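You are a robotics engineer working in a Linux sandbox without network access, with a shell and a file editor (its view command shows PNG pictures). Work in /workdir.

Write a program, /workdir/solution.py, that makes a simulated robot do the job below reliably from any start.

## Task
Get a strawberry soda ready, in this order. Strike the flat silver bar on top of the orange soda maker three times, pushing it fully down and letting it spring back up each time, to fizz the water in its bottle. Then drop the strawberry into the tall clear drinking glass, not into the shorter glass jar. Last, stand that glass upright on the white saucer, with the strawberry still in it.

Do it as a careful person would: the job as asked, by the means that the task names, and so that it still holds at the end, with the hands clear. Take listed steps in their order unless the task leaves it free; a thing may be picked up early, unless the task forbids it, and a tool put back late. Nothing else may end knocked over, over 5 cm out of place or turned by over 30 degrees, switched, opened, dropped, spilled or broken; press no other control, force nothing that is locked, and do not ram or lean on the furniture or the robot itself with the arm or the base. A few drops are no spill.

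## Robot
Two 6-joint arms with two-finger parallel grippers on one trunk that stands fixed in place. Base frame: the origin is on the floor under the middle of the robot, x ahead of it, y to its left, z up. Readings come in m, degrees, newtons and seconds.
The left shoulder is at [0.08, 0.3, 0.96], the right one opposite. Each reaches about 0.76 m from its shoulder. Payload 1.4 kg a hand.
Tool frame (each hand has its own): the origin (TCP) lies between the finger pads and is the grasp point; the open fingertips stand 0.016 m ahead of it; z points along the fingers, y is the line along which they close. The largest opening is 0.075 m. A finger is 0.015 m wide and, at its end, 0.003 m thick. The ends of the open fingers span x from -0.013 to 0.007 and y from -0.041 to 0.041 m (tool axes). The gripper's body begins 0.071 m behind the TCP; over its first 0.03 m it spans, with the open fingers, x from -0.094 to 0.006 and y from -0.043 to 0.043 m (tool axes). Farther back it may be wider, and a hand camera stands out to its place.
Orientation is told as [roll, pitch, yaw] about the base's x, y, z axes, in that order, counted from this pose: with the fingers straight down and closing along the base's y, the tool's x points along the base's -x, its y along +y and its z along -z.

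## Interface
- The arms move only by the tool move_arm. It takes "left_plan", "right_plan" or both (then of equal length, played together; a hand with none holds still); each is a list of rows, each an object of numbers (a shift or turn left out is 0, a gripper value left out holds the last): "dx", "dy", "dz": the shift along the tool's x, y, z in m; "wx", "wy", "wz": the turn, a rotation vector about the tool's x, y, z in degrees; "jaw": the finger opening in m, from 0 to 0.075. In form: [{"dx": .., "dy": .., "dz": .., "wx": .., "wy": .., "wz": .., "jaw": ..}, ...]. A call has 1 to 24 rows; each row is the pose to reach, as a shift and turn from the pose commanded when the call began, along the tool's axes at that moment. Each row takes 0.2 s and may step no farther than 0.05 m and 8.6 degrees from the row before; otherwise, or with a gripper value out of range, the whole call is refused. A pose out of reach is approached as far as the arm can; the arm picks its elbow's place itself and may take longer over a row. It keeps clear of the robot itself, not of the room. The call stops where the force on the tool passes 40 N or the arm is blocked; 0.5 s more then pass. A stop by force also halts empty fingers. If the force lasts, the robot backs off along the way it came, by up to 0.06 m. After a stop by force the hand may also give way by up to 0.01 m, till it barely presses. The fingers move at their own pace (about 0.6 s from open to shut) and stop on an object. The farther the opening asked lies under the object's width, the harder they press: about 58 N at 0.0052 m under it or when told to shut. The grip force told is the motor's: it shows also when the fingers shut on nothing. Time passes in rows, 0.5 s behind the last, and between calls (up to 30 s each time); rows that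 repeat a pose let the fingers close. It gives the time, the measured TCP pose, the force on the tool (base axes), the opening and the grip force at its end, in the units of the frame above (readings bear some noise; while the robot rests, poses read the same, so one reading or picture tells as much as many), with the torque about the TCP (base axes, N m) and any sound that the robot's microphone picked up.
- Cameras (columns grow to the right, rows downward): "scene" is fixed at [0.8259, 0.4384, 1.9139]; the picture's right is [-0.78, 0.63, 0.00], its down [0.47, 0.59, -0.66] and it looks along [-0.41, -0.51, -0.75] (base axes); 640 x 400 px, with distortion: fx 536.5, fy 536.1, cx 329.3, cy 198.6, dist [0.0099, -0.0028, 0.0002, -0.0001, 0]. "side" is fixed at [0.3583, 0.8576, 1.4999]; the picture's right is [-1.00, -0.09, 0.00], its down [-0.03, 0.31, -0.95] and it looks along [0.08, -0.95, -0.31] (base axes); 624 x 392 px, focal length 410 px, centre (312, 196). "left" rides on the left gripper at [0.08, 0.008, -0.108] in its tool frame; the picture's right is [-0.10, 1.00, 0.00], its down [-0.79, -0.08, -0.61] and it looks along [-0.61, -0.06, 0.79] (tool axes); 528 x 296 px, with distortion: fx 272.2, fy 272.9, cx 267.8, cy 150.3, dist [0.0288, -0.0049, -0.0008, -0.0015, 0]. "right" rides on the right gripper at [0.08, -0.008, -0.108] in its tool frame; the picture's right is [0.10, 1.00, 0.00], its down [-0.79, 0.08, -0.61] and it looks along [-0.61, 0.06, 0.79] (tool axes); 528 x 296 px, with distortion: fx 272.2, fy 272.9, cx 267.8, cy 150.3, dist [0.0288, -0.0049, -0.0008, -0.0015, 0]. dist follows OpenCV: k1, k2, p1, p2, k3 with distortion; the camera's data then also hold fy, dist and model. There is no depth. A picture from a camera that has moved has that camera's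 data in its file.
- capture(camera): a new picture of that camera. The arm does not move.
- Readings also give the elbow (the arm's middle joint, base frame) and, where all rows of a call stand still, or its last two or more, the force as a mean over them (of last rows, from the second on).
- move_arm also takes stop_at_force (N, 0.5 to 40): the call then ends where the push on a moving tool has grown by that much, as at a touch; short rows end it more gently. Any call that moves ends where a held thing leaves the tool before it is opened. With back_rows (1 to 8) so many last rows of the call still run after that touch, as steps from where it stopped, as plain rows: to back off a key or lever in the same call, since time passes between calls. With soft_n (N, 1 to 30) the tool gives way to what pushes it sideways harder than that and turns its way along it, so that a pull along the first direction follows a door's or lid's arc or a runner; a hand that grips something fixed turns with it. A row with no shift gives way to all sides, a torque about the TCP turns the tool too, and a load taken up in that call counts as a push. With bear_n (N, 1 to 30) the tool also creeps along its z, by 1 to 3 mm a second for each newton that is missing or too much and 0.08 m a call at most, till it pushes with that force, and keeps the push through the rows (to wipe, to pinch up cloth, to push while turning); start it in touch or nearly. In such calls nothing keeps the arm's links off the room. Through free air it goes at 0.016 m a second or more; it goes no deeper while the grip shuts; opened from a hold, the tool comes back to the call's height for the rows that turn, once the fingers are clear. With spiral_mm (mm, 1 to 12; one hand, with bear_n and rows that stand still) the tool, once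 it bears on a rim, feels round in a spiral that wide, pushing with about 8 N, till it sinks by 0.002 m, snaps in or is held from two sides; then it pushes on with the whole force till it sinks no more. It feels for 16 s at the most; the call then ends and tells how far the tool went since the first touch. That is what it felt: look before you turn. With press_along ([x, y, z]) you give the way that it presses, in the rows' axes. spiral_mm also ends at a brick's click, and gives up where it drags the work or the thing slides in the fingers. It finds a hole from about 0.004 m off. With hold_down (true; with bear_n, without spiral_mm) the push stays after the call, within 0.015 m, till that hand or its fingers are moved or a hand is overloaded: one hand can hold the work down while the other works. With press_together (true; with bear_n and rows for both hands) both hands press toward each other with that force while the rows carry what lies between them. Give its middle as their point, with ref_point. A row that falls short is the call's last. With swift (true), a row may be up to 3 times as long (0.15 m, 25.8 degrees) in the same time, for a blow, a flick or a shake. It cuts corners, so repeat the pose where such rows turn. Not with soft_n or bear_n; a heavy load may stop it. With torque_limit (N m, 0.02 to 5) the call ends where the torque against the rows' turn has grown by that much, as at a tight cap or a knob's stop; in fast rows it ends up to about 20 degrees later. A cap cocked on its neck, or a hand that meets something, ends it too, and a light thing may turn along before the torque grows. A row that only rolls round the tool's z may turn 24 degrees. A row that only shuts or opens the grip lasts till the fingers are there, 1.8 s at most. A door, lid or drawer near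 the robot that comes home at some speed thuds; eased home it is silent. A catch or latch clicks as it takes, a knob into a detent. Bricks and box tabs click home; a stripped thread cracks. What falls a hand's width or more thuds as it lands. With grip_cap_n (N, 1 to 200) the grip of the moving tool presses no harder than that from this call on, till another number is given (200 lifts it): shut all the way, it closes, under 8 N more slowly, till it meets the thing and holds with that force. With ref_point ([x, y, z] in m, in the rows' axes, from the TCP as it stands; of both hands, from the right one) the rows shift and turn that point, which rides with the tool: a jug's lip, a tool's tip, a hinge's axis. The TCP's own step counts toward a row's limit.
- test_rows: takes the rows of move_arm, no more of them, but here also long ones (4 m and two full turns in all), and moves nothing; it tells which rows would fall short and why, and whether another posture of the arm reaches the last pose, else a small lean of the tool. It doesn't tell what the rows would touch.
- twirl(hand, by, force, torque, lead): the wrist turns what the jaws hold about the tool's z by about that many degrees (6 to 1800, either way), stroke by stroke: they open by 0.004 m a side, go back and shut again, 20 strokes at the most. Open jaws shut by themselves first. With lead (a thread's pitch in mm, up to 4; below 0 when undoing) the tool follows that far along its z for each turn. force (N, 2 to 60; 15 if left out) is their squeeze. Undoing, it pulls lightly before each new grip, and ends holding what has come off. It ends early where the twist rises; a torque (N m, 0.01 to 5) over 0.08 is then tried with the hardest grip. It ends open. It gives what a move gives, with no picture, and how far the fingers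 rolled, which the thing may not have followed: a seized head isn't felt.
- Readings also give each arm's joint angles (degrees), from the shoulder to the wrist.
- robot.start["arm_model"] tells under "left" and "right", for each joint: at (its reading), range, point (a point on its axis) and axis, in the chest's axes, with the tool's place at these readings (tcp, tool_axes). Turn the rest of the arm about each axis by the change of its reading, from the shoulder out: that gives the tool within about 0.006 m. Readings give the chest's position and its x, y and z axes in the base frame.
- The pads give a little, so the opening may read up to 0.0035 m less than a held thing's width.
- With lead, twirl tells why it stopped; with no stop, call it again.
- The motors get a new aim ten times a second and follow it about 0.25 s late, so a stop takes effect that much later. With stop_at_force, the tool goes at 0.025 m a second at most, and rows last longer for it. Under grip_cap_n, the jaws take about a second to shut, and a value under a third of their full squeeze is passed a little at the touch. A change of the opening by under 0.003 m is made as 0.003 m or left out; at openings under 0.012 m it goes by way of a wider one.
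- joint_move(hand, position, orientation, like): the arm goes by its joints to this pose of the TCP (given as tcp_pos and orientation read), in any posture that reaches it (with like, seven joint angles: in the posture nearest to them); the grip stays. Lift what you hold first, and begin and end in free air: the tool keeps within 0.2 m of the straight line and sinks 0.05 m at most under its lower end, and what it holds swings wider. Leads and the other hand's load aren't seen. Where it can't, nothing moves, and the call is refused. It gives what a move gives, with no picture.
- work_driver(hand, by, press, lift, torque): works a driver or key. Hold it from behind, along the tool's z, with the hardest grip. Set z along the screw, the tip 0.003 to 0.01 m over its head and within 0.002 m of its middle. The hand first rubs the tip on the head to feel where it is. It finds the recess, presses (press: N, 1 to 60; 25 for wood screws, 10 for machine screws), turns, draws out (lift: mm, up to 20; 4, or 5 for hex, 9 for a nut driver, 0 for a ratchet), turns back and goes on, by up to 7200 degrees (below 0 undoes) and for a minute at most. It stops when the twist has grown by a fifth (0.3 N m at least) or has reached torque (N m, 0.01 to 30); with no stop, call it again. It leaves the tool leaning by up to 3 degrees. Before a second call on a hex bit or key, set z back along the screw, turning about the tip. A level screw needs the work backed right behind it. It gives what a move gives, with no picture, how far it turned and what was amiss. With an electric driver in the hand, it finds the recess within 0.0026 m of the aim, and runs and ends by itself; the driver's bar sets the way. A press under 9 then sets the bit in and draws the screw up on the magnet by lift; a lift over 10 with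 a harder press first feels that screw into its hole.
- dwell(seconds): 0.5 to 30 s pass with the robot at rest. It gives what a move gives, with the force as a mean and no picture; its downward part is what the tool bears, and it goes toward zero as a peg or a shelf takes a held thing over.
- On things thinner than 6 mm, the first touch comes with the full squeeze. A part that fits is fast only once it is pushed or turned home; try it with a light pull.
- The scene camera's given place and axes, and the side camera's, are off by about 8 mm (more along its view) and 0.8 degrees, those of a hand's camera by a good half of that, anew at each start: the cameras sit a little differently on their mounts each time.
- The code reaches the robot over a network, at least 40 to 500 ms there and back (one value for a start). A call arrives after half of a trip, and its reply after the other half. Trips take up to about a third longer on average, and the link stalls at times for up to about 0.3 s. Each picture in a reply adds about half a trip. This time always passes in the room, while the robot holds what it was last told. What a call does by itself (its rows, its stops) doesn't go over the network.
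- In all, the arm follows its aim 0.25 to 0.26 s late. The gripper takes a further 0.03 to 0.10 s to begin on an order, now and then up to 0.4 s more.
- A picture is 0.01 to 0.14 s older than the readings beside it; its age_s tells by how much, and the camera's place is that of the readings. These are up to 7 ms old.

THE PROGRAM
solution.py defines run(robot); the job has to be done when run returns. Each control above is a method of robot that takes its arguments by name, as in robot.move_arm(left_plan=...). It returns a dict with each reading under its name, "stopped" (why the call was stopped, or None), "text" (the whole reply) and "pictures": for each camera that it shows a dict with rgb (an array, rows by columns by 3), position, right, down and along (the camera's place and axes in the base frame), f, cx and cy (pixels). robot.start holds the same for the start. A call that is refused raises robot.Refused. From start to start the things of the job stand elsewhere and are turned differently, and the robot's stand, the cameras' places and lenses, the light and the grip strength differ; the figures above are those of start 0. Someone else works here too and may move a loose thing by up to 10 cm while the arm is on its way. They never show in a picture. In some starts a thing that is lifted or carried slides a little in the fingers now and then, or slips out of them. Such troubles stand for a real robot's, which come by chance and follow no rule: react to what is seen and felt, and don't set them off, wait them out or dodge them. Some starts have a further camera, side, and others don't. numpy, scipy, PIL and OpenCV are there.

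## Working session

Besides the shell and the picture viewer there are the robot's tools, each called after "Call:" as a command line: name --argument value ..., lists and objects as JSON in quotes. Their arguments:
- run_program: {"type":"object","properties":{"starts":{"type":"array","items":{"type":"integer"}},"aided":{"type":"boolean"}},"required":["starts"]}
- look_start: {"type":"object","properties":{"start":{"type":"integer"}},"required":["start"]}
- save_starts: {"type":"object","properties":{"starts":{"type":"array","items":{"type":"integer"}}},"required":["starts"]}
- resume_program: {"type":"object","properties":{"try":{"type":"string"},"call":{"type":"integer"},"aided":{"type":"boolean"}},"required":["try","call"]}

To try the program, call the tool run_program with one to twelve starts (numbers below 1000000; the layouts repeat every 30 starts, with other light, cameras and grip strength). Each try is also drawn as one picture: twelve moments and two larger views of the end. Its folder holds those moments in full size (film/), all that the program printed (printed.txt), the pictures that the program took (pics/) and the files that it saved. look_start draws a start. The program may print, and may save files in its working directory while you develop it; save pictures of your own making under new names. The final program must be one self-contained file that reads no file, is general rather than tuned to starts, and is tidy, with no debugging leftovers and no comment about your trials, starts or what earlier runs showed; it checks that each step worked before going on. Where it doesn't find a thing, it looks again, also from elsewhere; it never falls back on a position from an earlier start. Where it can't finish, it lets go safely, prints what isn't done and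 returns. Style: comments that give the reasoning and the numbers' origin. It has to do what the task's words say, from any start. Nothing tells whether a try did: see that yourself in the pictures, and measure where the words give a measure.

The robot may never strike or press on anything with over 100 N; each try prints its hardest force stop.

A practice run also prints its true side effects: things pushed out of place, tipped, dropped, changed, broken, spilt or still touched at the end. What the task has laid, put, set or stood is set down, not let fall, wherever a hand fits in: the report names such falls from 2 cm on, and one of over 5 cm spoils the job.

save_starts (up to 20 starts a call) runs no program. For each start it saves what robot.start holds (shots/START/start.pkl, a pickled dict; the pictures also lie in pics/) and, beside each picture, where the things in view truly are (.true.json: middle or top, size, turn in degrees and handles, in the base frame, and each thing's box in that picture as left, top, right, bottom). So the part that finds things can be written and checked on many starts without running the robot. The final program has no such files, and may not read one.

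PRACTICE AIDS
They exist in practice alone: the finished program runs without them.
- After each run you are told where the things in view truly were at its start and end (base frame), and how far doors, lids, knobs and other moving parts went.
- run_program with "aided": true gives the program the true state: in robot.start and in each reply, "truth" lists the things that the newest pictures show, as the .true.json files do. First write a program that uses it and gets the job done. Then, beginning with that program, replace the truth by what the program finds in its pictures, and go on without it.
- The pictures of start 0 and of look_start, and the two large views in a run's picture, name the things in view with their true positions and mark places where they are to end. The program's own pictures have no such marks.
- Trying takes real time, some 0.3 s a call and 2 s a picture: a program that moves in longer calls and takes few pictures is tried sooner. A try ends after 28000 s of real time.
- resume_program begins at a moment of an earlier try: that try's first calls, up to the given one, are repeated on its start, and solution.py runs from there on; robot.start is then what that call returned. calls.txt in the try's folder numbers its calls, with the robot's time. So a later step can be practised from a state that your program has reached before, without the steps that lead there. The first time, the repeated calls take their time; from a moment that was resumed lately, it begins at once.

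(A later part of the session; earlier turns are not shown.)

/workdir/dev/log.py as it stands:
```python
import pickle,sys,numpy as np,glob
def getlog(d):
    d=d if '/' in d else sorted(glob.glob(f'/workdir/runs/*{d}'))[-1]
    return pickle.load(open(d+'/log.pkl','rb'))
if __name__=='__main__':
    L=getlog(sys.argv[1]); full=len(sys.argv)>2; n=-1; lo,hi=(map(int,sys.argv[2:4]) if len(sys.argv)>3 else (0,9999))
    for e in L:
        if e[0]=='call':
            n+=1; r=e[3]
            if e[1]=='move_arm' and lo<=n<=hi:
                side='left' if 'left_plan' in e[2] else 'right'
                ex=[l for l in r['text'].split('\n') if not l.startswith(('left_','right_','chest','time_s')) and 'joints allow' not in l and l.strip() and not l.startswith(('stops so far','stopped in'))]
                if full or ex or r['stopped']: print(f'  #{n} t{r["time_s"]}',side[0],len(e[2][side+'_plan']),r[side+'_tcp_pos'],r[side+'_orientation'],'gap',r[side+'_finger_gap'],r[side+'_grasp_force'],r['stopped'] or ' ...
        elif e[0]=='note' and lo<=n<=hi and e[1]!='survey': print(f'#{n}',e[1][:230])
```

```bash
cd /workdir/runs; ls 062_start104; head -c 1500 062_start104/calls.txt; echo; grep -n -i "click\|block\|stop" 062_start104/calls.txt | head -20; cat ../dev/t68.py; cat 062_start1*/printed.txt
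```

```text
calls.txt
film
film.png
pics
printed.txt
solution.py
1 0.9 s move_arm
2 2.3 s move_arm
3 4.1 s move_arm
4 5.1 s move_arm
5 7.3 s move_arm
6 8.5 s move_arm
7 10.3 s move_arm
8 10.6 s capture
9 12.8 s move_arm
10 13.1 s capture
11 15.1 s move_arm
12 15.4 s capture
13 15.9 s capture
14 16.4 s capture
15 17.8 s move_arm
16 20.8 s move_arm
17 22.6 s move_arm
18 22.9 s capture
19 25.1 s move_arm
20 25.4 s capture
21 27.3 s move_arm
22 27.6 s capture
23 28.1 s capture
24 28.5 s capture
25 59.6 s move_arm
26 61.0 s move_arm
27 62.9 s move_arm
28 63.2 s capture
29 65.6 s move_arm
30 68.3 s move_arm
31 71.3 s move_arm
32 71.6 s capture
33 73.2 s move_arm
34 75.7 s move_arm
35 79.3 s move_arm
36 79.6 s capture
37 81.5 s move_arm
38 81.9 s capture
39 85.8 s move_arm
40 86.8 s move_arm
41 88.6 s move_arm
42 88.9 s capture
43 91.4 s move_arm
44 91.7 s capture
45 94.0 s move_arm
46 95.2 s move_arm
47 96.4 s move_arm
48 98.2 s move_arm
49 99.5 s move_arm
50 100.8 s move_arm
51 102.0 s move_arm
52 103.9 s move_arm
53 105.1 s move_arm
54 106.5 s move_arm
55 107.6 s move_arm
56 109.6 s move_arm
57 110.7 s move_arm
58 112.0 s move_arm
59 114.8 s move_arm
60 115.9 s move_arm
61 117.6 s move_arm
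62 117.9 s capture
63 120.5 s move_arm
64 120.9 s capture
65 122.7 s move_arm
66 124.3 s move_arm
67 124.6 s capture
68 126.0 s move_arm
69 127.1 s move_arm
70 127.4 s capture
71 128.6 s move_arm
72 129.6 s move_arm
73 130.7 s move_arm
74 131.7 s move_arm
75 132.8 s move_arm
76 133.8 s move_arm
77 134.8 s move_arm
78 135.8 s move_arm
79 136.8 s move_arm
80 1
import sys,glob,numpy as np
from log import getlog
for d in sorted(sum([glob.glob(f'/workdir/runs/{p}_start*') for p in sys.argv[1:]],[])):
    try: L=getlog(d)
    except Exception: continue
    calls=[e for e in L if e[0]=='call']
    out=[]
    for n,e in enumerate(calls):
        if e[1]=='move_arm' and e[2].get('swift') and not calls[n+1][2].get('swift'):
            side='left' if 'left_plan' in e[2] else 'right'
            k=n-1
            while calls[k][2].get('swift'): k-=1
            up=calls[k][3]; r=e[3]; nx=calls[n+1][3]
            z=lambda r:r[side+'_tcp_pos'][2]
            def tilt(r):
                o=r[side+'_orientation']; return -o[1] if abs(o[0])<90 else 180+o[1]
            st=r['stopped'] or ''
            kind='F' if 'force' in st else 'B' if 'blocked' in st else '-'
            lev=[t.get('now') for t in nx.get('truth',[]) if 'lever' in t['name']]
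            out.append(f"{kind} t{tilt(up):.0f} e{up[side+'_joint angles'][3]:.0f} end{(z(r)-z(up))*1000:+.0f} next{(z(nx)-z(up))*1000:+.0f} t{tilt(nx):.0f} L{lev[0] if lev else '?'}")
    print(d.split('/')[-1],' | '.join(out))
```

View /workdir/runs/062_start104/film.png

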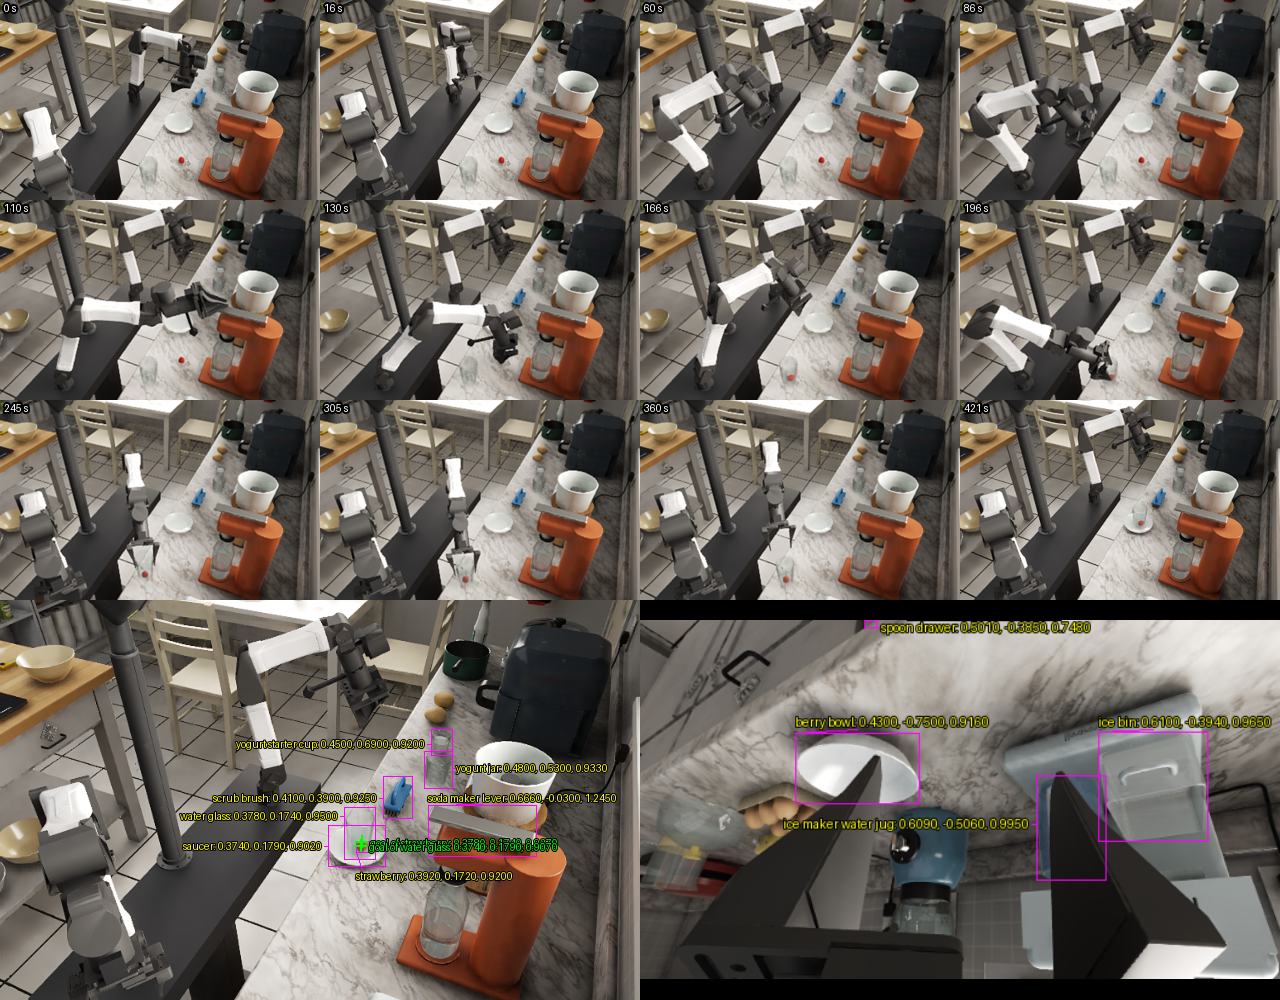

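```bash
cd /workdir/dev; python3 t68.py 060 055 051 | cut -c1-200; python3 - <<'E'
from log import getlog
L=getlog('/workdir/runs/060_start38')
calls=[e for e in L if e[0]=='call']
for n,e in enumerate(calls):
    if e[2].get('swift'): print(n,e[3]['stopped'],'\n',e[3]['text'][:900],'\n'); 
E
```

```text
051_start57 - t106 e50 end-56 next+17 t106 L-0.0 | - t106 e49 end-57 next+12 t106 L-0.0 | - t106 e48 end-60 next+11 t106 L-0.0
051_start58 - t106 e51 end-47 next+19 t105 L-0.0 | - t105 e49 end-49 next+17 t105 L-0.0 | - t105 e49 end-53 next+17 t106 L-0.0
051_start59 - t106 e44 end-53 next+20 t106 L-0.0 | - t106 e44 end-54 next+12 t106 L-0.0 | - t106 e44 end-56 next+8 t106 L-0.0
051_start60 B t106 e53 end-22 next-1 t101 L-0.0 | B t102 e44 end-40 next-14 t101 L-0.0 | B t102 e44 end-41 next-12 t102 L-0.0
051_start61 B t116 e51 end-25 next-5 t111 L-0.0 | - t112 e45 end-63 next-18 t110 L-0.0 | B t112 e45 end-44 next-16 t111 L-0.0
051_start62 B t106 e54 end-31 next-3 t102 L-0.0 | B t102 e46 end-39 next-10 t102 L-0.0 | B t102 e46 end-45 next-12 t101 L-0.0
051_start66 B t100 e40 end-33 next-4 t96 L-0.0 | B t100 e42 end-27 next-8 t96 L-0.0 | B t95 e19 end+29 next-28 t94 L0.0
051_start72 B t111 e50 end-27 next-0 t106 L-0.0 | - t106 e40 end-60 next-10 t106 L-0.0 | B t106 e41 end-38 next-6 t106 L-0.0
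055_start33 B t116 e44 end-23 next-9 t110 L-0.0 | - t114 e46 end-52 next+6 t114 L-0.0 | - t115 e46 end-51 next+8 t114 L-0.0
055_start36 B t99 e39 end-31 next-7 t97 L-0.0 | B t98 e41 end-27 next-5 t96 L-0.0 | B t98 e39 end-28 next-4 t96 L-0.0
055_start38 B t111 e43 end-24 next-8 t106 L-0.0 | B t109 e39 end-34 next-5 t108 L-0.0 | - t108 e37 end-49 next-6 t107 L-0.0
055_start40 - t100 e59 end-51 next+14 t100 L-0.0 | - t100 e58 end-53 next+18 t100 L-0.0 | B t100 e57 end-37 next-8 t96 L-0.0
055_start41 B t111 e47 end-26 next-0 t107 L-0.0 | B t109 e40 end-34 next-7 t106 L-0.0 | - t108 e39 end-51 next+3 t108 L-0.0
055_start43 - t101 e57 end-51 next+16 t100 L-0.0 | - t100 e56 end-53 next+16 t100 L-0.0 | - t100 e56 end-56 next+7 t100 L-0.0
055_start66 B t99 e42 end-24 next-2 t96 L-0.0 | B t99 e42 end-28 next-2 t96 L-0.0 | B t98 e34 end-31 next-3 t98 L-0.0
055_start72 B t111 e48 end-27 next-2 t107 L-0.0 | - t108 e44 end-54 next+3 t108 L-0.0 | - t109 e45 end-57 next-2 t109 L-0.0
060_start38 B t116 e49 end-18 next-4 t111 L-0.0 | B t113 e45 end-25 next-0 t112 L-0.0 | B t112 e45 end-25 next-6 t111 L-0.0
060_start63 - t111 e46 end-45 next+18 t110 L-0.0 | - t110 e44 end-50 next+20 t111 L-0.0 | - t110 e45 end-48 next+16 t110 L-0.0
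060_start64 B t110 e47 end-22 next+0 t106 L-0.0 | - t108 e43 end-45 next+2 t108 L-0.0 | B t109 e44 end-26 next+1 t107 L-0.0
060_start65 B t100 e47 end-31 next+3 t97 L-0.0 | B t98 e42 end-32 next+3 t98 L-0.0 | B t98 e40 end-41 next-10 t97 L-0.0
060_start67 B t110 e47 end-23 next+0 t106 L-0.0 | B t108 e42 end-27 next-2 t106 L-0.0 | - t109 e41 end-54 next-4 t108 L-0.0
060_start68 - t111 e44 end-53 next+19 t110 L-0.0 | - t110 e43 end-48 next+20 t110 L-0.0 | - t110 e44 end-48 next+23 t110 L-0.0
060_start69 - t101 e50 end-54 next+18 t101 L-0.0 | B t100 e48 end-39 next-6 t96 L-0.0 | - t99 e44 end-63 next-1 t99 L-0.0
060_start70 - t101 e60 end-53 next+12 t100 L-0.0 | B t100 e58 end-39 next-9 t97 L-0.0 | - t98 e56 end-57 next+3 t98 L-0.0
54 stopped in row 3 (left hand): the arm was blocked (hand on something outside); the commanded pose is now the measured one 
 time_s: 97.4
left_tcp_pos: [0.6919, 0.1675, 1.2816]
left_orientation: [178.0, -54.7, 169.2]
left_force: [-2.5, -0.1, -0.4]
left_wrist_torque: [0.04, 0.09, 0.07]
left_finger_gap: 0.0201
left_grasp_force: 0.0
left_joint angles: [11.5, 35.1, 0.0, 68.0, -48.4, 88.6, -0.4]
left_elbow: [0.2279, 0.2659, 1.1761]
right_tcp_pos: [0.2662, -0.443, 1.109]
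right_orientation: [-0.1, -24.9, -34.7]
right_force: [0.3, -0.7, 0.4]
right_wrist_torque: [0.02, 0.0, 0.02]
right_finger_gap: 0.075
right_grasp_force: 0.1
right_joint angles: [-34.7, -10.7, 0.0, 84.5, 81.3, 90.0, -0.1]
right_elbow: [0.0361, -0.283, 1.219]
left joints allow a turn about the tool's z of: [110.0, -110.0]
chest position: [-0.0002, -0.0001, 0.9599]
chest axes: [[1.0, 0.0, 0.0003], [0.0, 1.0, 0.0], [-0.0003, 0.0, 1.0]]
heard: click
stops so far: 1
stopped in row 3 (left hand): the arm was blocked (hand on something outside); the commanded 

59 stopped in row 3 (left hand): the arm was blocked (hand on something outside); the commanded pose is now the measured one 
 time_s: 103.0
left_tcp_pos: [0.6894, 0.169, 1.2773]
left_orientation: [178.9, -57.4, 168.4]
left_force: [-3.6, 1.2, -0.9]
left_wrist_torque: [0.04, 0.04, 0.03]
left_finger_gap: 0.0201
left_grasp_force: 0.4
left_joint angles: [11.4, 33.2, 0.0, 69.7, -45.5, 88.8, 0.1]
left_elbow: [0.221, 0.2669, 1.181]
right_tcp_pos: [0.2663, -0.4429, 1.109]
right_orientation: [-0.1, -24.9, -34.6]
right_force: [0.2, 0.3, -0.5]
right_wrist_torque: [-0.01, -0.01, 0.02]
right_finger_gap: 0.075
right_grasp_force: 0.1
right_joint angles: [-34.7, -10.7, 0.0, 84.5, 81.3, 90.0, -0.1]
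right_elbow: [0.0361, -0.283, 1.219]
left joints allow a turn about the tool's z of: [110.0, -110.0]
chest position: [-0.0002, -0.0001, 0.9599]
chest axes: [[1.0, 0.0, 0.0002], [0.0, 1.0, 0.0], [-0.0002, 0.0, 1.0]]
heard: click
stops so far: 2
stopped in row 3 (left hand): the arm was blocked (hand on something outside); the commanded 

64 stopped in row 3 (left hand): the arm was blocked (hand on something outside); the commanded pose is now the measured one 
 time_s: 108.4
left_tcp_pos: [0.685, 0.1698, 1.2766]
left_orientation: [178.1, -58.3, 168.9]
left_force: [-2.2, 0.6, -0.7]
left_wrist_torque: [0.0, 0.07, 0.1]
left_finger_gap: 0.0199
left_grasp_force: 0.1
left_joint angles: [11.3, 31.7, 0.0, 71.4, -44.8, 88.3, -0.1]
left_elbow: [0.2159, 0.2691, 1.1848]
right_tcp_pos: [0.2662, -0.443, 1.109]
right_orientation: [-0.1, -24.9, -34.7]
right_force: [1.1, 0.3, 0.9]
right_wrist_torque: [-0.01, -0.04, -0.01]
right_finger_gap: 0.075
right_grasp_force: 0.1
right_joint angles: [-34.7, -10.7, 0.0, 84.5, 81.3, 90.0, -0.1]
right_elbow: [0.0361, -0.283, 1.219]
left joints allow a turn about the tool's z of: [110.0, -110.0]
chest position: [-0.0002, -0.0001, 0.9599]
chest axes: [[1.0, 0.0, 0.0003], [0.0, 1.0, 0.0], [-0.0003, 0.0, 1.0]]
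heard: click
stops so far: 3
stopped in row 3 (left hand): the arm was blocked (hand on something outside); the commanded 
```

```bash
cd /workdir/runs; for d in 056_start38 057_start38 058_start38; do echo == $d; cat $d/printed.txt | cut -c1-220 | head -50; tail -32 $d/solution.py | cut -c1-200; done
```

```text
== 056_start38
159.8 0.0248 2.8 [0.4865, -0.034, 0.9205] [0.488, -0.034, 0.906] 
160.6 0.0247 2.7 [0.4868, -0.0338, 0.9207] [0.488, -0.034, 0.906] 
161.4 0.0247 1.6 [0.4864, -0.033, 0.9228] [0.487, -0.034, 0.908] 
162.2 0.0247 1.6 [0.4862, -0.0331, 0.9261] [0.488, -0.034, 0.911] 
163.1 0.0247 1.8 [0.4865, -0.0328, 0.9289] [0.487, -0.034, 0.913] 
163.9 0.0247 1.8 [0.4872, -0.0335, 0.9338] [0.488, -0.034, 0.918] 
164.7 0.0247 1.6 [0.4876, -0.0336, 0.9377] [0.488, -0.035, 0.922] 
165.5 0.0247 2.4 [0.4866, -0.033, 0.9395] [0.487, -0.034, 0.923] 
166.3 0.0247 1.8 [0.487, -0.0336, 0.9446] [0.488, -0.034, 0.929] 
167.2 0.0247 1.6 [0.4874, -0.0339, 0.9493] [0.488, -0.035, 0.933] 
import numpy as np
ROWS=[{'dx': -0.007071067811865482, 'dy': 3.7417313471688782e-19, 'dz': -0.0070710678118654805, 'wx': 0.0, 'wy': 0.0, 'wz': 0.0, 'jaw': 0.0243}, {'dx': -0.014142135623730998, 'dy': 2.935201215698735e-
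s='left'
def run(robot):
    def mv(rows,**kw):
        r=robot.move_arm(**{s+'_plan':rows},**kw)
        b=[t for t in r.get('truth',[]) if t['name']=='strawberry']
        print(r['time_s'],r[s+'_finger_gap'],r[s+'_grasp_force'],r[s+'_tcp_pos'],b and b[0]['centre'],r['stopped'] or '')
    g=robot.start[s+'_finger_gap']
    bare=[{k:v for k,v in row.items() if k!='jaw'} for row in ROWS]
    third=[{k:v/6 for k,v in bare[-1].items()}]
    mv([{'jaw':g}]); mv([{}])
    for i in range(8): mv(third)
== 057_start38
159.5 0.0243 5.7 [0.4872, -0.0329, 0.9408] [0.489, -0.035, 0.926] 
160.3 0.0243 5.9 [0.4869, -0.033, 0.9409] [0.489, -0.034, 0.926] 
161.6 0.0243 5.3 [0.4886, -0.034, 0.9703] [0.491, -0.036, 0.956] 
162.8 0.0243 5.0 [0.4898, -0.0348, 1.0076] [0.492, -0.037, 0.993] 
164.0 0.0243 5.6 [0.4889, -0.0329, 1.0447] [0.491, -0.036, 1.031] 
import numpy as np
ROWS=[{'dx': -0.007071067811865482, 'dy': 3.7417313471688782e-19, 'dz': -0.0070710678118654805, 'wx': 0.0, 'wy': 0.0, 'wz': 0.0, 'jaw': 0.0243}, {'dx': -0.014142135623730998, 'dy': 2.935201215698735e-
s='left'
def run(robot):
    def mv(rows,**kw):
        r=robot.move_arm(**{s+'_plan':rows},**kw)
        b=[t for t in r.get('truth',[]) if t['name']=='strawberry']
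        print(r['time_s'],r[s+'_finger_gap'],r[s+'_grasp_force'],r[s+'_tcp_pos'],b and b[0]['centre'],r['stopped'] or '')
    g=robot.start[s+'_finger_gap']
    bare=[{k:v for k,v in row.items() if k!='jaw'} for row in ROWS]
    third=[{k:v/6 for k,v in bare[-1].items()}]
    mv([{**r,'jaw':g-0.001} for r in bare]); mv([{}])
    for i in range(3): mv(bare)
== 058_start38
240.4 0.025 3.8 [0.4851, -0.0319, 0.948] [0.488, -0.034, 0.936] 
241.2 0.025 4.3 [0.4852, -0.0319, 0.948] [0.488, -0.034, 0.936] 
242.4 0.025 4.3 [0.4853, -0.0323, 0.9763] [0.488, -0.035, 0.964] 
243.5 0.025 4.4 [0.4937, -0.0265, 0.9844] [0.494, -0.031, 0.972] 
244.3 0.025 3.9 [0.4902, -0.0301, 0.9733] [0.493, -0.031, 0.97] 
import numpy as np
ROWS=[{'dx': -0.0034202014332566895, 'dy': -3.0542114893775495e-21, 'dz': -0.009396926207859091, 'wx': 0.0, 'wy': 0.0, 'wz': 0.0, 'jaw': 0.0238}, {'dx': -0.006840402866513427, 'dy': -2.465435610911172
s='right'
def run(robot):
    def mv(rows,**kw):
        r=robot.move_arm(**{s+'_plan':rows},**kw)
        b=[t for t in r.get('truth',[]) if t['name']=='strawberry']
        print(r['time_s'],r[s+'_finger_gap'],r[s+'_grasp_force'],r[s+'_tcp_pos'],b and b[0]['centre'],r['stopped'] or '')
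    g=robot.start[s+'_finger_gap']
    bare=[{k:v for k,v in row.items() if k!='jaw'} for row in ROWS]
    third=[{k:v/6 for k,v in bare[-1].items()}]
    mv([{**r,'jaw':g-0.001} for r in bare]); mv([{}])
    for i in range(3): mv(bare)
```

```bash
cd /workdir/runs; for d in $(ls -d 0*); do f=$d/solution.py; n=$(wc -l < $f); if [ $n -lt 200 ] && grep -q swift $f; then echo "== $d ($n)"; fi; done; ls ../dev | tr '\n' ' '
```

```text
== 005_start16 (108)
== 009_start4 (24)
build.sh common.py devtail.py e1.py e2.py e3.py e4.py e5.py ed.py ev.pkl ev.py evs.py explib.py f1.py f2.py force.py force2.py force3.py force4.py log.py m0.png m1.png m2.png m3.png m4.png mk2.py mkreplay.py mkset.py mods.py o.png o1.png o2.png old p0_head.py p1_vis.py p2_find.py p3_arm.py p4_job.py replay72.py sets sets.py show.py showlog.py summ.py t1.py t10.py t11.py t12.py t13.py t14.py t15.py t16.py t17.py t18.py t19.py t2.py t20.py t21.py t22.pkl t22.py t23.py t24.py t25.py t26.py t27.py t28.py t29.py t3.py t30.py t31.py t32.py t33.py t34.py t35.py t4.py t40.py t41.py t42.py t43.py t44.py t45.py t46.py t47.py t48.py t5.py t50.py t51.py t52.py t53.py t54.py t55.py t56.py t57.py t58.py t59.py t6.py t60.py t61.py t62.py t63.py t64.py t65.py t66.py t67.py t68.py t69.py t7.py t70.py t71.py t72.py t73.py t8.py t9.py tl.py v0.py v1.py v2.py v3.py x1.py x_head.py x_tail.py z.png 
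```

```bash
cd /workdir/runs; cat 009_start4/solution.py; cat 009_start4/printed.txt | cut -c1-200 | head -60; cat ../dev/force4.py | head -40; ls -d 0* | tr '\n' ' '
```

```text
import numpy as np
from scipy.spatial.transform import Rotation as R
FD=np.diag([-1.,1,-1])
def att(h,t): return R.from_euler('ZY',[h,-t],degrees=True).as_matrix()@FD
def run(robot):
    r=robot.start
    def rd(r): return np.array(r['left_tcp_pos']),R.from_euler('xyz',r['left_orientation'],degrees=True).as_matrix()@FD
    H=-10.9
    aim=[np.array([0.7118,0.1757,1.2911]),att(H,110)]
    home=list(aim)
    def go(poses,**k):
        o,a=aim
        rows=[dict(zip(('dx','dy','dz','wx','wy','wz'),map(float,[*a.T@(p-o),*np.degrees(R.from_matrix(a.T@b).as_rotvec())]))) for p,b in poses]
        r=robot.move_arm(left_plan=rows,**k)
        aim[:]=rd(r) if r['stopped'] or 'out of reach' in r['text'] else poses[-1]
        return r
    def lever(r):
        t=[t for t in r.get('truth',[]) if 'lever' in t['name']]; return t[0]['now'] if t else None
    for d,t,n in ((0.09,110,2),(0.11,110,2),(0.13,110,2),(0.15,110,2),(0.09,102,2),(0.11,102,2),(0.13,102,2),(0.09,95,2),(0.11,95,2),(0.13,110,1),(0.13,110,4)):
        dn=(home[0]-[0,0,d],att(H,t))
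        r=go([dn]*n,swift=True); p,a=rd(r)
        print(d,t,n,'pos',p,'tilt',round(np.degrees(np.arccos(-a[2,2])),1),'F',r['left_force'],'lever',lever(r),'click' in r['text'],r['stopped'],r['left_joint angles'])
        mid=((aim[0]+home[0])/2,att(H,105))
        r=go([mid,tuple(home)],swift=True); print('    up',rd(r)[0],lever(r),'click' in r['text'],r['stopped'])
0.09 110 2 pos [0.6914 0.1706 1.2512] tilt 118.4 F [6.2, -0.5, 4.5] lever 7.3 True None [11.0, 32.1, 0.0, 73.5, -44.0, 87.8, 0.3]
    up [0.7073 0.1666 1.2862] -0.0 False None
0.11 110 2 pos [0.699  0.1704 1.2708] tilt 117.2 F [-5.6, 1.2, -1.3] lever 1.7 True stopped in row 2 (left hand): the force on the tool passed its limit at 40 N (the readings are from after the stop);
    up [0.7138 0.1741 1.2757] -0.0 False None
0.13 110 2 pos [0.6801 0.1818 1.2588] tilt 125.0 F [-1.1, -0.9, -0.2] lever 1.1 True stopped in row 2 (left hand): the arm was blocked (hand on something outside); the commanded pose is now the measur
    up [0.722  0.1749 1.2715] 0.0 False None
0.15 110 2 pos [0.6756 0.1825 1.2557] tilt 128.7 F [-1.2, 0.8, 1.1] lever 0.9 True stopped in row 2 (left hand): the arm was blocked (hand on something outside); the commanded pose is now the measured
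    up [0.7214 0.173  1.2694] 0.4 False None
0.09 102 2 pos [0.7014 0.1775 1.2437] tilt 108.2 F [2.4, 0.4, 7.7] lever 7.3 True None [10.9, 32.1, 0.0, 65.6, -25.8, 90.1, 0.0]
    up [0.7226 0.1726 1.2697] 0.6 False None
0.11 102 2 pos [0.7022 0.179  1.2436] tilt 109.7 F [-0.9, 0.5, 7.1] lever 7.3 True None [10.7, 32.3, 0.0, 66.7, -28.8, 90.0, 0.2]
    up [0.7212 0.1722 1.27  ] 0.1 False None
0.13 102 2 pos [0.6893 0.1777 1.2602] tilt 117.5 F [-0.2, 0.2, 0.1] lever 1.5 True stopped in row 2 (left hand): the arm was blocked (hand on something outside); the commanded pose is now the measured
    up [0.7176 0.1738 1.2696] 0.0 False None
0.09 95 2 pos [0.7075 0.1777 1.242 ] tilt 100.6 F [2.4, 0.0, 6.2] lever 7.1 True None [10.8, 34.8, 0.0, 54.3, -9.7, 90.2, -0.2]
    up [0.7212 0.1753 1.2716] -0.0 False None
0.11 95 2 pos [0.7041 0.1774 1.241 ] tilt 103.6 F [0.5, 0.0, 7.9] lever 7.3 True None [10.8, 33.0, 0.0, 60.3, -16.9, 90.0, 0.2]
    up [0.7206 0.1732 1.2676] 1.1 False None
0.13 110 1 pos [0.6824 0.181  1.2597] tilt 127.2 F [-0.9, -1.0, -0.2] lever 0.9 True stopped in row 1 (left hand): the arm was blocked (hand on something outside); the commanded pose is now the measur
    up [0.7199 0.1757 1.2744] -0.0 False None
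0.13 110 4 pos [0.688  0.1801 1.2631] tilt 125.7 F [0.4, -0.1, 0.7] lever 1.0 True stopped in row 4 (left hand): the arm was blocked (hand on something outside); the commanded pose is now the measured
    up [0.7205 0.1741 1.2719] -0.0 False None

# ---- practice only: let the held glass slide right down, once empty and once with the berry ----
_settle = Arm.settle
_S = {'hops': 0, 'todo': [False, True], 'job': None}
def settle(self, place, axes=None, within=0.002):
    _settle(self, place, axes, within)
    if self.load == GLASS and within == 0.008 and _S['job'].berry_in in _S['todo']:
        _S['todo'].remove(_S['job'].berry_in)
        note('SETBACK forced slide')
        self.robot.move_arm(**{self.side + '_plan': [{'jaw': 0.075}] * 3})
        self.follow([self.aim], 0.0, grip_cap_n=25)
Arm.settle = settle
def fizz(self):
    _S['job'] = self
    self.inspect(MAKER)
    if False in _S['todo']: self.put_glass_aside()
    return True
Job.fizz = fizz
003_start0 004_start0 005_start16 006_start16 007_start1 007_start13 007_start17 007_start2 007_start3 007_start8 008_start4 009_start4 010_start4 010_start5 010_start6 010_start7 011_start10 011_start11 011_start12 011_start14 011_start15 011_start18 011_start19 011_start9 012_start15 012_start19 012_start20 012_start21 012_start22 012_start23 012_start24 012_start25 012_start26 012_start27 013_start26 014_start15 014_start19 014_start22 014_start24 014_start25 014_start26 014_start28 014_start29 015_start26 016_start26 017_start26 018_start24 019_start24 020_start1 020_start12 020_start15 020_start2 020_start26 020_start28 020_start29 020_start3 021_start34 021_start35 021_start37 021_start38 021_start40 021_start43 022_start40 022_start43 023_start43 024_start43 025_start43 026_start43 027_start43 028_start31 028_start32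 028_start36 028_start39 028_start41 028_start43 029_start32 029_start36 029_start39 029_start41 029_start43 030_start33 030_start36 030_start39 030_start41 030_start42 030_start44 031_start41 031_start42 032_start45 032_start46 032_start47 032_start48 033_start49 033_start50 033_start51 033_start52 033_start53 033_start54 033_start55 033_start56 034_start50 035_start50 036_start50 037_start52 038_start52 039_start52 040_start52 041_start52 042_start52 043_start52 044_start52 045_start52 046_start52 047_start52 048_start50 049_start52 050_start50 051_start57 051_start58 051_start59 051_start60 051_start61 051_start62 051_start66 051_start72 052_start72 053_start72 054_start72 055_start33 055_start36 055_start38 055_start40 055_start41 055_start43 055_start66 055_start72 056_start38 057_start38 058_start38 059_start72 060_start38 060_start63 060_start64 060_start65 060_start67 060_start68 060_start69 060_start70 061_start72 062_start101 062_start102 062_start103 062_start104 062_start105 062_start106 062_start107 062_start108 062_start109 062_start110 
```

```bash
cd /workdir/dev; cat > t80.py <<'E'
import sys,glob,os,numpy as np
from log import getlog
from scipy.spatial.transform import Rotation as Ro
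FD=np.diag([-1.,1,-1])
def pose(r,s): return np.array(r[s+'_tcp_pos']),Ro.from_euler('xyz',r[s+'_orientation'],degrees=True).as_matrix()@FD
def tilt(a): return np.degrees(np.arccos(-a[2,2]))
for d in sorted(sum([glob.glob(f'/workdir/runs/{p}_start*') for p in sys.argv[1:]],[])):
    if not os.path.exists(d+'/log.pkl'): continue
    try: L=getlog(d)
    except Exception: continue
    calls=[e for e in L if e[0]=='call']
    aim={s:pose(calls[0][3],s) for s in ('left','right')}; exact={s:True for s in aim}; out=[]
    for n,e in enumerate(calls):
        if e[1]!='move_arm': continue
        s='left' if 'left_plan' in e[2] else 'right'; row=e[2][s+'_plan'][-1]; r=e[3]
        o,a=aim[s]; new=(o+a@[row.get(k,0) for k in('dx','dy','dz')], a@Ro.from_rotvec([row.get(k,0) for k in('wx','wy','wz')],degrees=True).as_matrix())
        p,b=pose(r,s)
        if e[2].get('swift') and exact[s]:
            lev=[t.get('now') for t in r.get('truth',[]) if 'lever' in t['name']]
            lag=(p-new[0])*1000; p0=pose(calls[n-1][3],s)[0] if calls[n-1][1]=='move_arm' else p
            st=r['stopped'] or ''; kind='F' if 'force' in st else 'B' if 'blocked' in st else '-'
            out.append(f"{kind} dn{(o[2]-new[0][2])*1000:.0f} sag{(o[2]-p0[2])*1000:.0f} lag{lag[2]:.0f}/{np.linalg.norm(lag):.0f} dt{tilt(b)-tilt(new[1]):.0f} e{r[s+'_joint angles'][3]:.0f} Fz{r[s+'_force'][2]:.0f} L{lev[0] if lev else '?'}")
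        if r['stopped'] or 'out of reach' in r['text']: aim[s]=(p,b); exact[s]=False
        else: aim[s]=new
    if out: print(d.split('/')[-1],' | '.join(out))
E
python3 t80.py 007 010 011 012 014 020 021 028 029 030 032 033 051 055 060 | cut -c1-260
```

```text
Traceback (most recent call last):
  File "/workdir/dev/t80.py", line 12, in <module>
    aim={s:pose(calls[0][3],s) for s in ('left','right')}; exact={s:True for s in aim}; out=[]
                ~~~~~^^^
IndexError: list index out of range
```

```bash
cd /workdir/dev; sed -i "s/^    calls=\[e for e in L if e\[0\]=='call'\]/&\n    if not calls or calls[0][1]!='start': continue/" t80.py; python3 t80.py 007 010 011 012 014 020 021 028 029 030 032 033 051 055 060 | cut -c1-230
```

```text
010_start4 - dn110 sag0 lag63/64 dt10 e65 Fz8 L7.3 | - dn110 sag8 lag55/56 dt9 e66 Fz4 L7.3 | - dn110 sag10 lag53/54 dt8 e67 Fz7 L6.1
010_start5 F dn110 sag-1 lag80/80 dt10 e58 Fz-2 L1.1
010_start6 B dn110 sag-0 lag78/79 dt13 e64 Fz-0 L0.9
010_start7 - dn110 sag-0 lag64/66 dt9 e68 Fz6 L7.3 | - dn110 sag14 lag54/56 dt8 e67 Fz7 L6.5 | - dn110 sag4 lag59/60 dt9 e68 Fz6 L7.3
011_start10 - dn101 sag0 lag54/54 dt9 e78 Fz6 L7.3 | - dn11 sag-54 lag65/66 dt11 e80 Fz8 L7.3 | - dn108 sag11 lag53/54 dt8 e79 Fz4 L7.3 | - dn12 sag-53 lag65/65 dt10 e81 Fz8 L7.3 | - dn110 sag9 lag53/53 dt8 e78 Fz7 L7.3 | - dn12 s
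011_start11 - dn110 sag12 lag58/60 dt9 e72 Fz5 L7.3 | - dn7 sag-58 lag64/67 dt10 e73 Fz4 L7.3 | - dn96 sag1 lag61/63 dt9 e68 Fz6 L7.3 | - dn4 sag-61 lag65/66 dt10 e68 Fz4 L7.3 | - dn104 sag6 lag57/59 dt9 e73 Fz7 L7.3 | - dn8 sag-5
011_start12 - dn95 sag-5 lag64/65 dt10 e68 Fz6 L7.3 | - dn1 sag-64 lag65/66 dt10 e69 Fz7 L7.3 | - dn104 sag7 lag59/60 dt9 e72 Fz3 L7.3 | - dn6 sag-59 lag65/67 dt10 e74 Fz8 L7.3 | - dn97 sag3 lag62/63 dt9 e70 Fz7 L7.3 | - dn3 sag-6
011_start14 - dn103 sag1 lag58/58 dt9 e77 Fz6 L7.3 | - dn7 sag-58 lag65/65 dt11 e79 Fz7 L7.3 | - dn107 sag13 lag58/58 dt10 e78 Fz7 L7.3 | - dn7 sag-58 lag65/65 dt11 e80 Fz8 L7.3 | - dn110 sag12 lag57/57 dt9 e78 Fz6 L7.3 | - dn8 sa
011_start18 - dn98 sag-4 lag61/62 dt9 e68 Fz6 L7.3 | - dn4 sag-61 lag65/65 dt10 e68 Fz8 L7.3 | - dn107 sag8 lag58/59 dt9 e71 Fz7 L7.3 | - dn7 sag-58 lag65/65 dt10 e72 Fz6 L7.3 | B dn108 sag8 lag75/75 dt13 e72 Fz1 L1.5
011_start9 - dn99 sag-3 lag55/56 dt8 e73 Fz6 L7.3 | - dn10 sag-55 lag65/66 dt10 e75 Fz7 L7.3 | - dn111 sag10 lag53/55 dt8 e78 Fz3 L7.3 | - dn12 sag-53 lag65/66 dt10 e79 Fz8 L7.3 | - dn106 sag12 lag54/55 dt9 e77 Fz6 L7.2 | - dn11 s
012_start19 - dn99 sag3 lag57/59 dt8 e70 Fz7 L7.1 | - dn8 sag-57 lag65/67 dt10 e71 Fz7 L7.3 | - dn107 sag4 lag56/58 dt9 e72 Fz4 L6.7 | - dn9 sag-56 lag63/65 dt10 e73 Fz7 L7.3 | - dn103 sag6 lag57/59 dt9 e70 Fz6 L7.2 | - dn8 sag-57
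012_start20 - dn97 sag-0 lag55/55 dt9 e72 Fz8 L7.2 | - dn10 sag-55 lag65/66 dt11 e74 Fz6 L7.3 | - dn110 sag12 lag55/55 dt9 e74 Fz7 L6.6 | - dn10 sag-55 lag64/64 dt10 e77 Fz8 L7.3 | - dn108 sag7 lag55/55 dt8 e73 Fz6 L6.5 | - dn10 s
012_start21 - dn93 sag-2 lag58/59 dt8 e68 Fz6 L7.2 | - dn7 sag-58 lag65/67 dt10 e70 Fz7 L7.3 | - dn101 sag6 lag56/57 dt8 e70 Fz7 L7.2 | - dn9 sag-56 lag65/66 dt10 e72 Fz8 L7.3 | - dn103 sag9 lag55/58 dt8 e72 Fz6 L6.9 | - dn10 sag-
012_start22 - dn92 sag-3 lag57/59 dt9 e67 Fz5 L7.2 | - dn8 sag-57 lag64/66 dt10 e68 Fz8 L7.3 | - dn105 sag4 lag54/55 dt9 e70 Fz7 L7.2 | - dn11 sag-54 lag65/66 dt11 e72 Fz6 L7.3 | - dn101 sag8 lag56/58 dt8 e70 Fz7 L6.4 | - dn9 sag-
012_start23 - dn112 sag12 lag58/60 dt9 e72 Fz6 L7.2 | - dn7 sag-58 lag64/66 dt10 e73 Fz7 L7.3 | - dn104 sag7 lag59/60 dt9 e71 Fz4 L7.3 | - dn6 sag-59 lag65/67 dt10 e72 Fz7 L7.3 | - dn105 sag12 lag59/60 dt10 e72 Fz6 L7.3 | - dn6 sa
012_start25 B dn95 sag-4 lag83/84 dt14 e66 Fz1 L1.4
012_start26 B dn90 sag-4 lag83/84 dt13 e62 Fz0 L1.3
012_start27 - dn96 sag-3 lag54/54 dt8 e67 Fz3 L7.2 | - dn11 sag-54 lag66/66 dt10 e70 Fz9 L7.3 | - dn111 sag14 lag53/53 dt9 e71 Fz3 L7.3 | - dn12 sag-53 lag66/66 dt11 e73 Fz8 L7.3 | - dn110 sag13 lag52/53 dt8 e70 Fz7 L7.3 | - dn13 
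014_start19 - dn115 sag-6 lag52/54 dt8 e68 Fz6 L6.7 | - dn13 sag-52 lag63/65 dt10 e70 Fz8 L7.3 | - dn121 sag-5 lag58/59 dt9 e68 Fz6 L7.3 | - dn7 sag-58 lag65/66 dt10 e69 Fz7 L7.3 | - dn120 sag-4 lag56/58 dt9 e68 Fz5 L7.1 | - dn9 s
014_start22 - dn115 sag-3 lag47/49 dt7 e68 Fz7 L6.9 | - dn18 sag-47 lag64/65 dt10 e71 Fz7 L7.3 | - dn126 sag-3 lag57/58 dt9 e69 Fz8 L7.3 | - dn8 sag-57 lag64/66 dt10 e71 Fz7 L7.3 | - dn126 sag-3 lag58/59 dt9 e68 Fz7 L7.2 | - dn7 s
014_start24 - dn115 sag-3 lag49/49 dt8 e80 Fz5 L7.3 | - dn16 sag-49 lag65/65 dt11 e83 Fz7 L7.3 | F dn123 sag-2 lag74/74 dt10 e77 Fz0 L2.0
014_start25 - dn115 sag5 lag64/65 dt10 e65 Fz1 L7.3 | - dn108 sag3 lag55/56 dt9 e62 Fz4 L6.6 | - dn10 sag-55 lag57/58 dt8 e64 Fz5 L7.1 | - dn118 sag6 lag69/70 dt10 e65 Fz0 L7.3
014_start26 - dn115 sag9 lag65/67 dt10 e66 Fz2 L7.1 | - dn107 sag8 lag64/67 dt9 e64 Fz2 L6.0 | - dn100 sag5 lag59/61 dt8 e62 Fz-0 L5.2 | B dn6 sag-59 lag63/64 dt9 e62 Fz1 L0.4
014_start28 - dn115 sag-5 lag50/51 dt8 e69 Fz5 L6.8 | - dn15 sag-50 lag64/65 dt10 e72 Fz9 L7.3 | - dn123 sag-7 lag56/57 dt9 e72 Fz7 L7.3 | - dn9 sag-56 lag65/66 dt11 e74 Fz8 L7.3 | F dn123 sag-6 lag75/75 dt9 e64 Fz-1 L2.0
014_start29 - dn115 sag-6 lag51/51 dt8 e68 Fz5 L6.9 | - dn14 sag-51 lag64/65 dt10 e71 Fz5 L7.3 | - dn122 sag-7 lag57/59 dt8 e70 Fz6 L6.3 | - dn8 sag-57 lag63/64 dt9 e72 Fz8 L7.3 | - dn124 sag-5 lag57/59 dt9 e72 Fz6 L7.3 | - dn8 sa
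020_start1 - dn150 sag-4 lag101/102 dt16 e69 Fz10 L7.3 | - dn150 sag-5 lag100/102 dt16 e70 Fz11 L7.3 | - dn150 sag-4 lag96/98 dt15 e70 Fz10 L7.3
020_start12 B dn150 sag-4 lag129/131 dt21 e68 Fz0 L1.9
020_start15 B dn150 sag2 lag117/120 dt20 e66 Fz0 L1.0
020_start2 - dn150 sag-6 lag107/107 dt17 e68 Fz10 L7.3 | B dn150 sag-5 lag120/121 dt20 e68 Fz2 L1.7
020_start26 B dn150 sag-2 lag134/136 dt20 e64 Fz-0 L1.0
020_start28 - dn150 sag-4 lag107/108 dt18 e68 Fz11 L7.3 | - dn150 sag-6 lag105/106 dt16 e69 Fz11 L7.3 | - dn150 sag-9 lag104/106 dt16 e69 Fz10 L7.3
020_start29 - dn150 sag-6 lag108/110 dt17 e72 Fz10 L7.3 | B dn150 sag-2 lag122/124 dt20 e70 Fz0 L1.6
020_start3 B dn150 sag-5 lag128/130 dt21 e68 Fz0 L2.0
021_start34 B dn150 sag-7 lag137/141 dt23 e69 Fz-0 L1.5
021_start35 B dn150 sag-5 lag132/133 dt22 e68 Fz-0 L1.6
021_start37 - dn150 sag-6 lag108/110 dt16 e69 Fz10 L7.3 | - dn150 sag-1 lag99/100 dt17 e71 Fz10 L7.3 | - dn150 sag-1 lag101/102 dt16 e68 Fz10 L7.3
021_start38 B dn150 sag-7 lag138/141 dt22 e68 Fz0 L1.7
021_start40 - dn150 sag-5 lag101/101 dt16 e78 Fz11 L7.3 | - dn150 sag-0 lag99/99 dt17 e79 Fz10 L7.3 | - dn150 sag-6 lag98/99 dt16 e78 Fz10 L7.3
021_start43 - dn150 sag-4 lag103/103 dt17 e77 Fz11 L7.3 | - dn150 sag-2 lag98/98 dt16 e77 Fz10 L7.3 | B dn150 sag-4 lag117/118 dt20 e77 Fz1 L2.2
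033_start49 - dn150 sag11 lag91/93 dt15 e68 Fz10 L7.3 | - dn150 sag-8 lag105/107 dt17 e67 Fz10 L7.3 | - dn150 sag-9 lag105/106 dt16 e67 Fz10 L7.3
033_start50 - dn150 sag-4 lag100/101 dt17 e75 Fz11 L7.3 | - dn150 sag-6 lag98/99 dt16 e76 Fz10 L7.3 | - dn150 sag-7 lag98/98 dt15 e75 Fz11 L7.3
033_start51 B dn150 sag-10 lag130/134 dt21 e67 Fz0 L1.6
033_start52 - dn150 sag2 lag100/104 dt15 e69 Fz9 L7.3 | - dn150 sag-3 lag97/100 dt16 e69 Fz8 L7.2 | - dn150 sag-5 lag97/100 dt15 e71 Fz9 L7.3
033_start53 - dn150 sag-6 lag108/110 dt17 e66 Fz11 L7.3 | B dn150 sag-1 lag122/125 dt21 e67 Fz1 L1.7
033_start54 B dn150 sag-3 lag122/123 dt20 e83 Fz0 L2.1
033_start55 B dn150 sag-4 lag130/131 dt21 e65 Fz0 L1.8
033_start56 B dn150 sag12 lag99/100 dt17 e66 Fz2 L1.4
051_start57 - dn150 sag-4 lag98/99 dt16 e73 Fz7 L7.3 | - dn150 sag-6 lag99/100 dt16 e73 Fz10 L7.3 | - dn150 sag-10 lag100/101 dt16 e72 Fz9 L7.3
051_start58 - dn150 sag-4 lag108/109 dt17 e72 Fz10 L7.3 | - dn150 sag-1 lag101/102 dt16 e71 Fz12 L7.3 | - dn150 sag-4 lag101/102 dt16 e72 Fz11 L7.3
051_start59 - dn150 sag-7 lag104/105 dt17 e68 Fz10 L7.3 | - dn150 sag-3 lag99/100 dt15 e67 Fz11 L7.3 | - dn150 sag-8 lag101/102 dt16 e69 Fz12 L7.3
051_start60 B dn150 sag-4 lag132/134 dt22 e71 Fz0 L2.2
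051_start61 B dn150 sag-2 lag128/132 dt21 e72 Fz1 L1.7
051_start62 B dn150 sag-6 lag126/127 dt21 e74 Fz0 L1.9
051_start66 B dn150 sag7 lag110/110 dt18 e62 Fz0 L2.1
051_start72 B dn150 sag-5 lag128/131 dt21 e69 Fz1 L1.6
055_start33 B dn150 sag-7 lag134/139 dt22 e67 Fz0 L1.6
055_start36 B dn150 sag3 lag116/116 dt18 e64 Fz0 L1.2
055_start38 B dn150 sag-5 lag131/134 dt22 e66 Fz-0 L1.1
055_start40 - dn150 sag-5 lag104/104 dt17 e79 Fz10 L7.3 | - dn150 sag-2 lag99/99 dt16 e79 Fz10 L7.3 | B dn150 sag-6 lag119/119 dt20 e79 Fz1 L2.1
055_start41 B dn150 sag-5 lag129/132 dt21 e67 Fz-0 L1.6
055_start43 - dn150 sag-3 lag102/102 dt17 e77 Fz11 L7.3 | - dn150 sag-3 lag100/100 dt16 e76 Fz11 L7.3 | - dn150 sag-7 lag100/101 dt16 e77 Fz10 L7.3
055_start66 B dn150 sag-0 lag126/126 dt20 e64 Fz1 L1.5
055_start72 B dn150 sag-7 lag130/132 dt22 e69 Fz-0 L1.8
060_start38 B dn150 sag-6 lag138/142 dt22 e68 Fz-0 L1.4
060_start63 - dn150 sag-4 lag109/110 dt17 e68 Fz11 L7.3 | - dn150 sag-4 lag104/105 dt17 e67 Fz10 L7.3 | - dn150 sag-3 lag104/106 dt16 e68 Fz10 L7.3
060_start64 B dn150 sag-6 lag133/136 dt22 e67 Fz0 L1.8
060_start65 B dn150 sag-5 lag124/125 dt20 e68 Fz0 L1.9
060_start67 B dn150 sag-5 lag131/135 dt22 e68 Fz-0 L2.0
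060_start68 - dn150 sag-3 lag99/101 dt16 e68 Fz10 L7.3 | - dn150 sag-3 lag105/107 dt17 e67 Fz11 L7.3 | - dn150 sag0 lag102/104 dt16 e67 Fz11 L7.3
060_start69 - dn150 sag-6 lag101/102 dt16 e72 Fz10 L7.3 | B dn150 sag-6 lag117/117 dt19 e72 Fz1 L2.0
060_start70 - dn150 sag-4 lag101/102 dt16 e80 Fz11 L7.3 | B dn150 sag-6 lag118/118 dt20 e79 Fz1 L2.4
```

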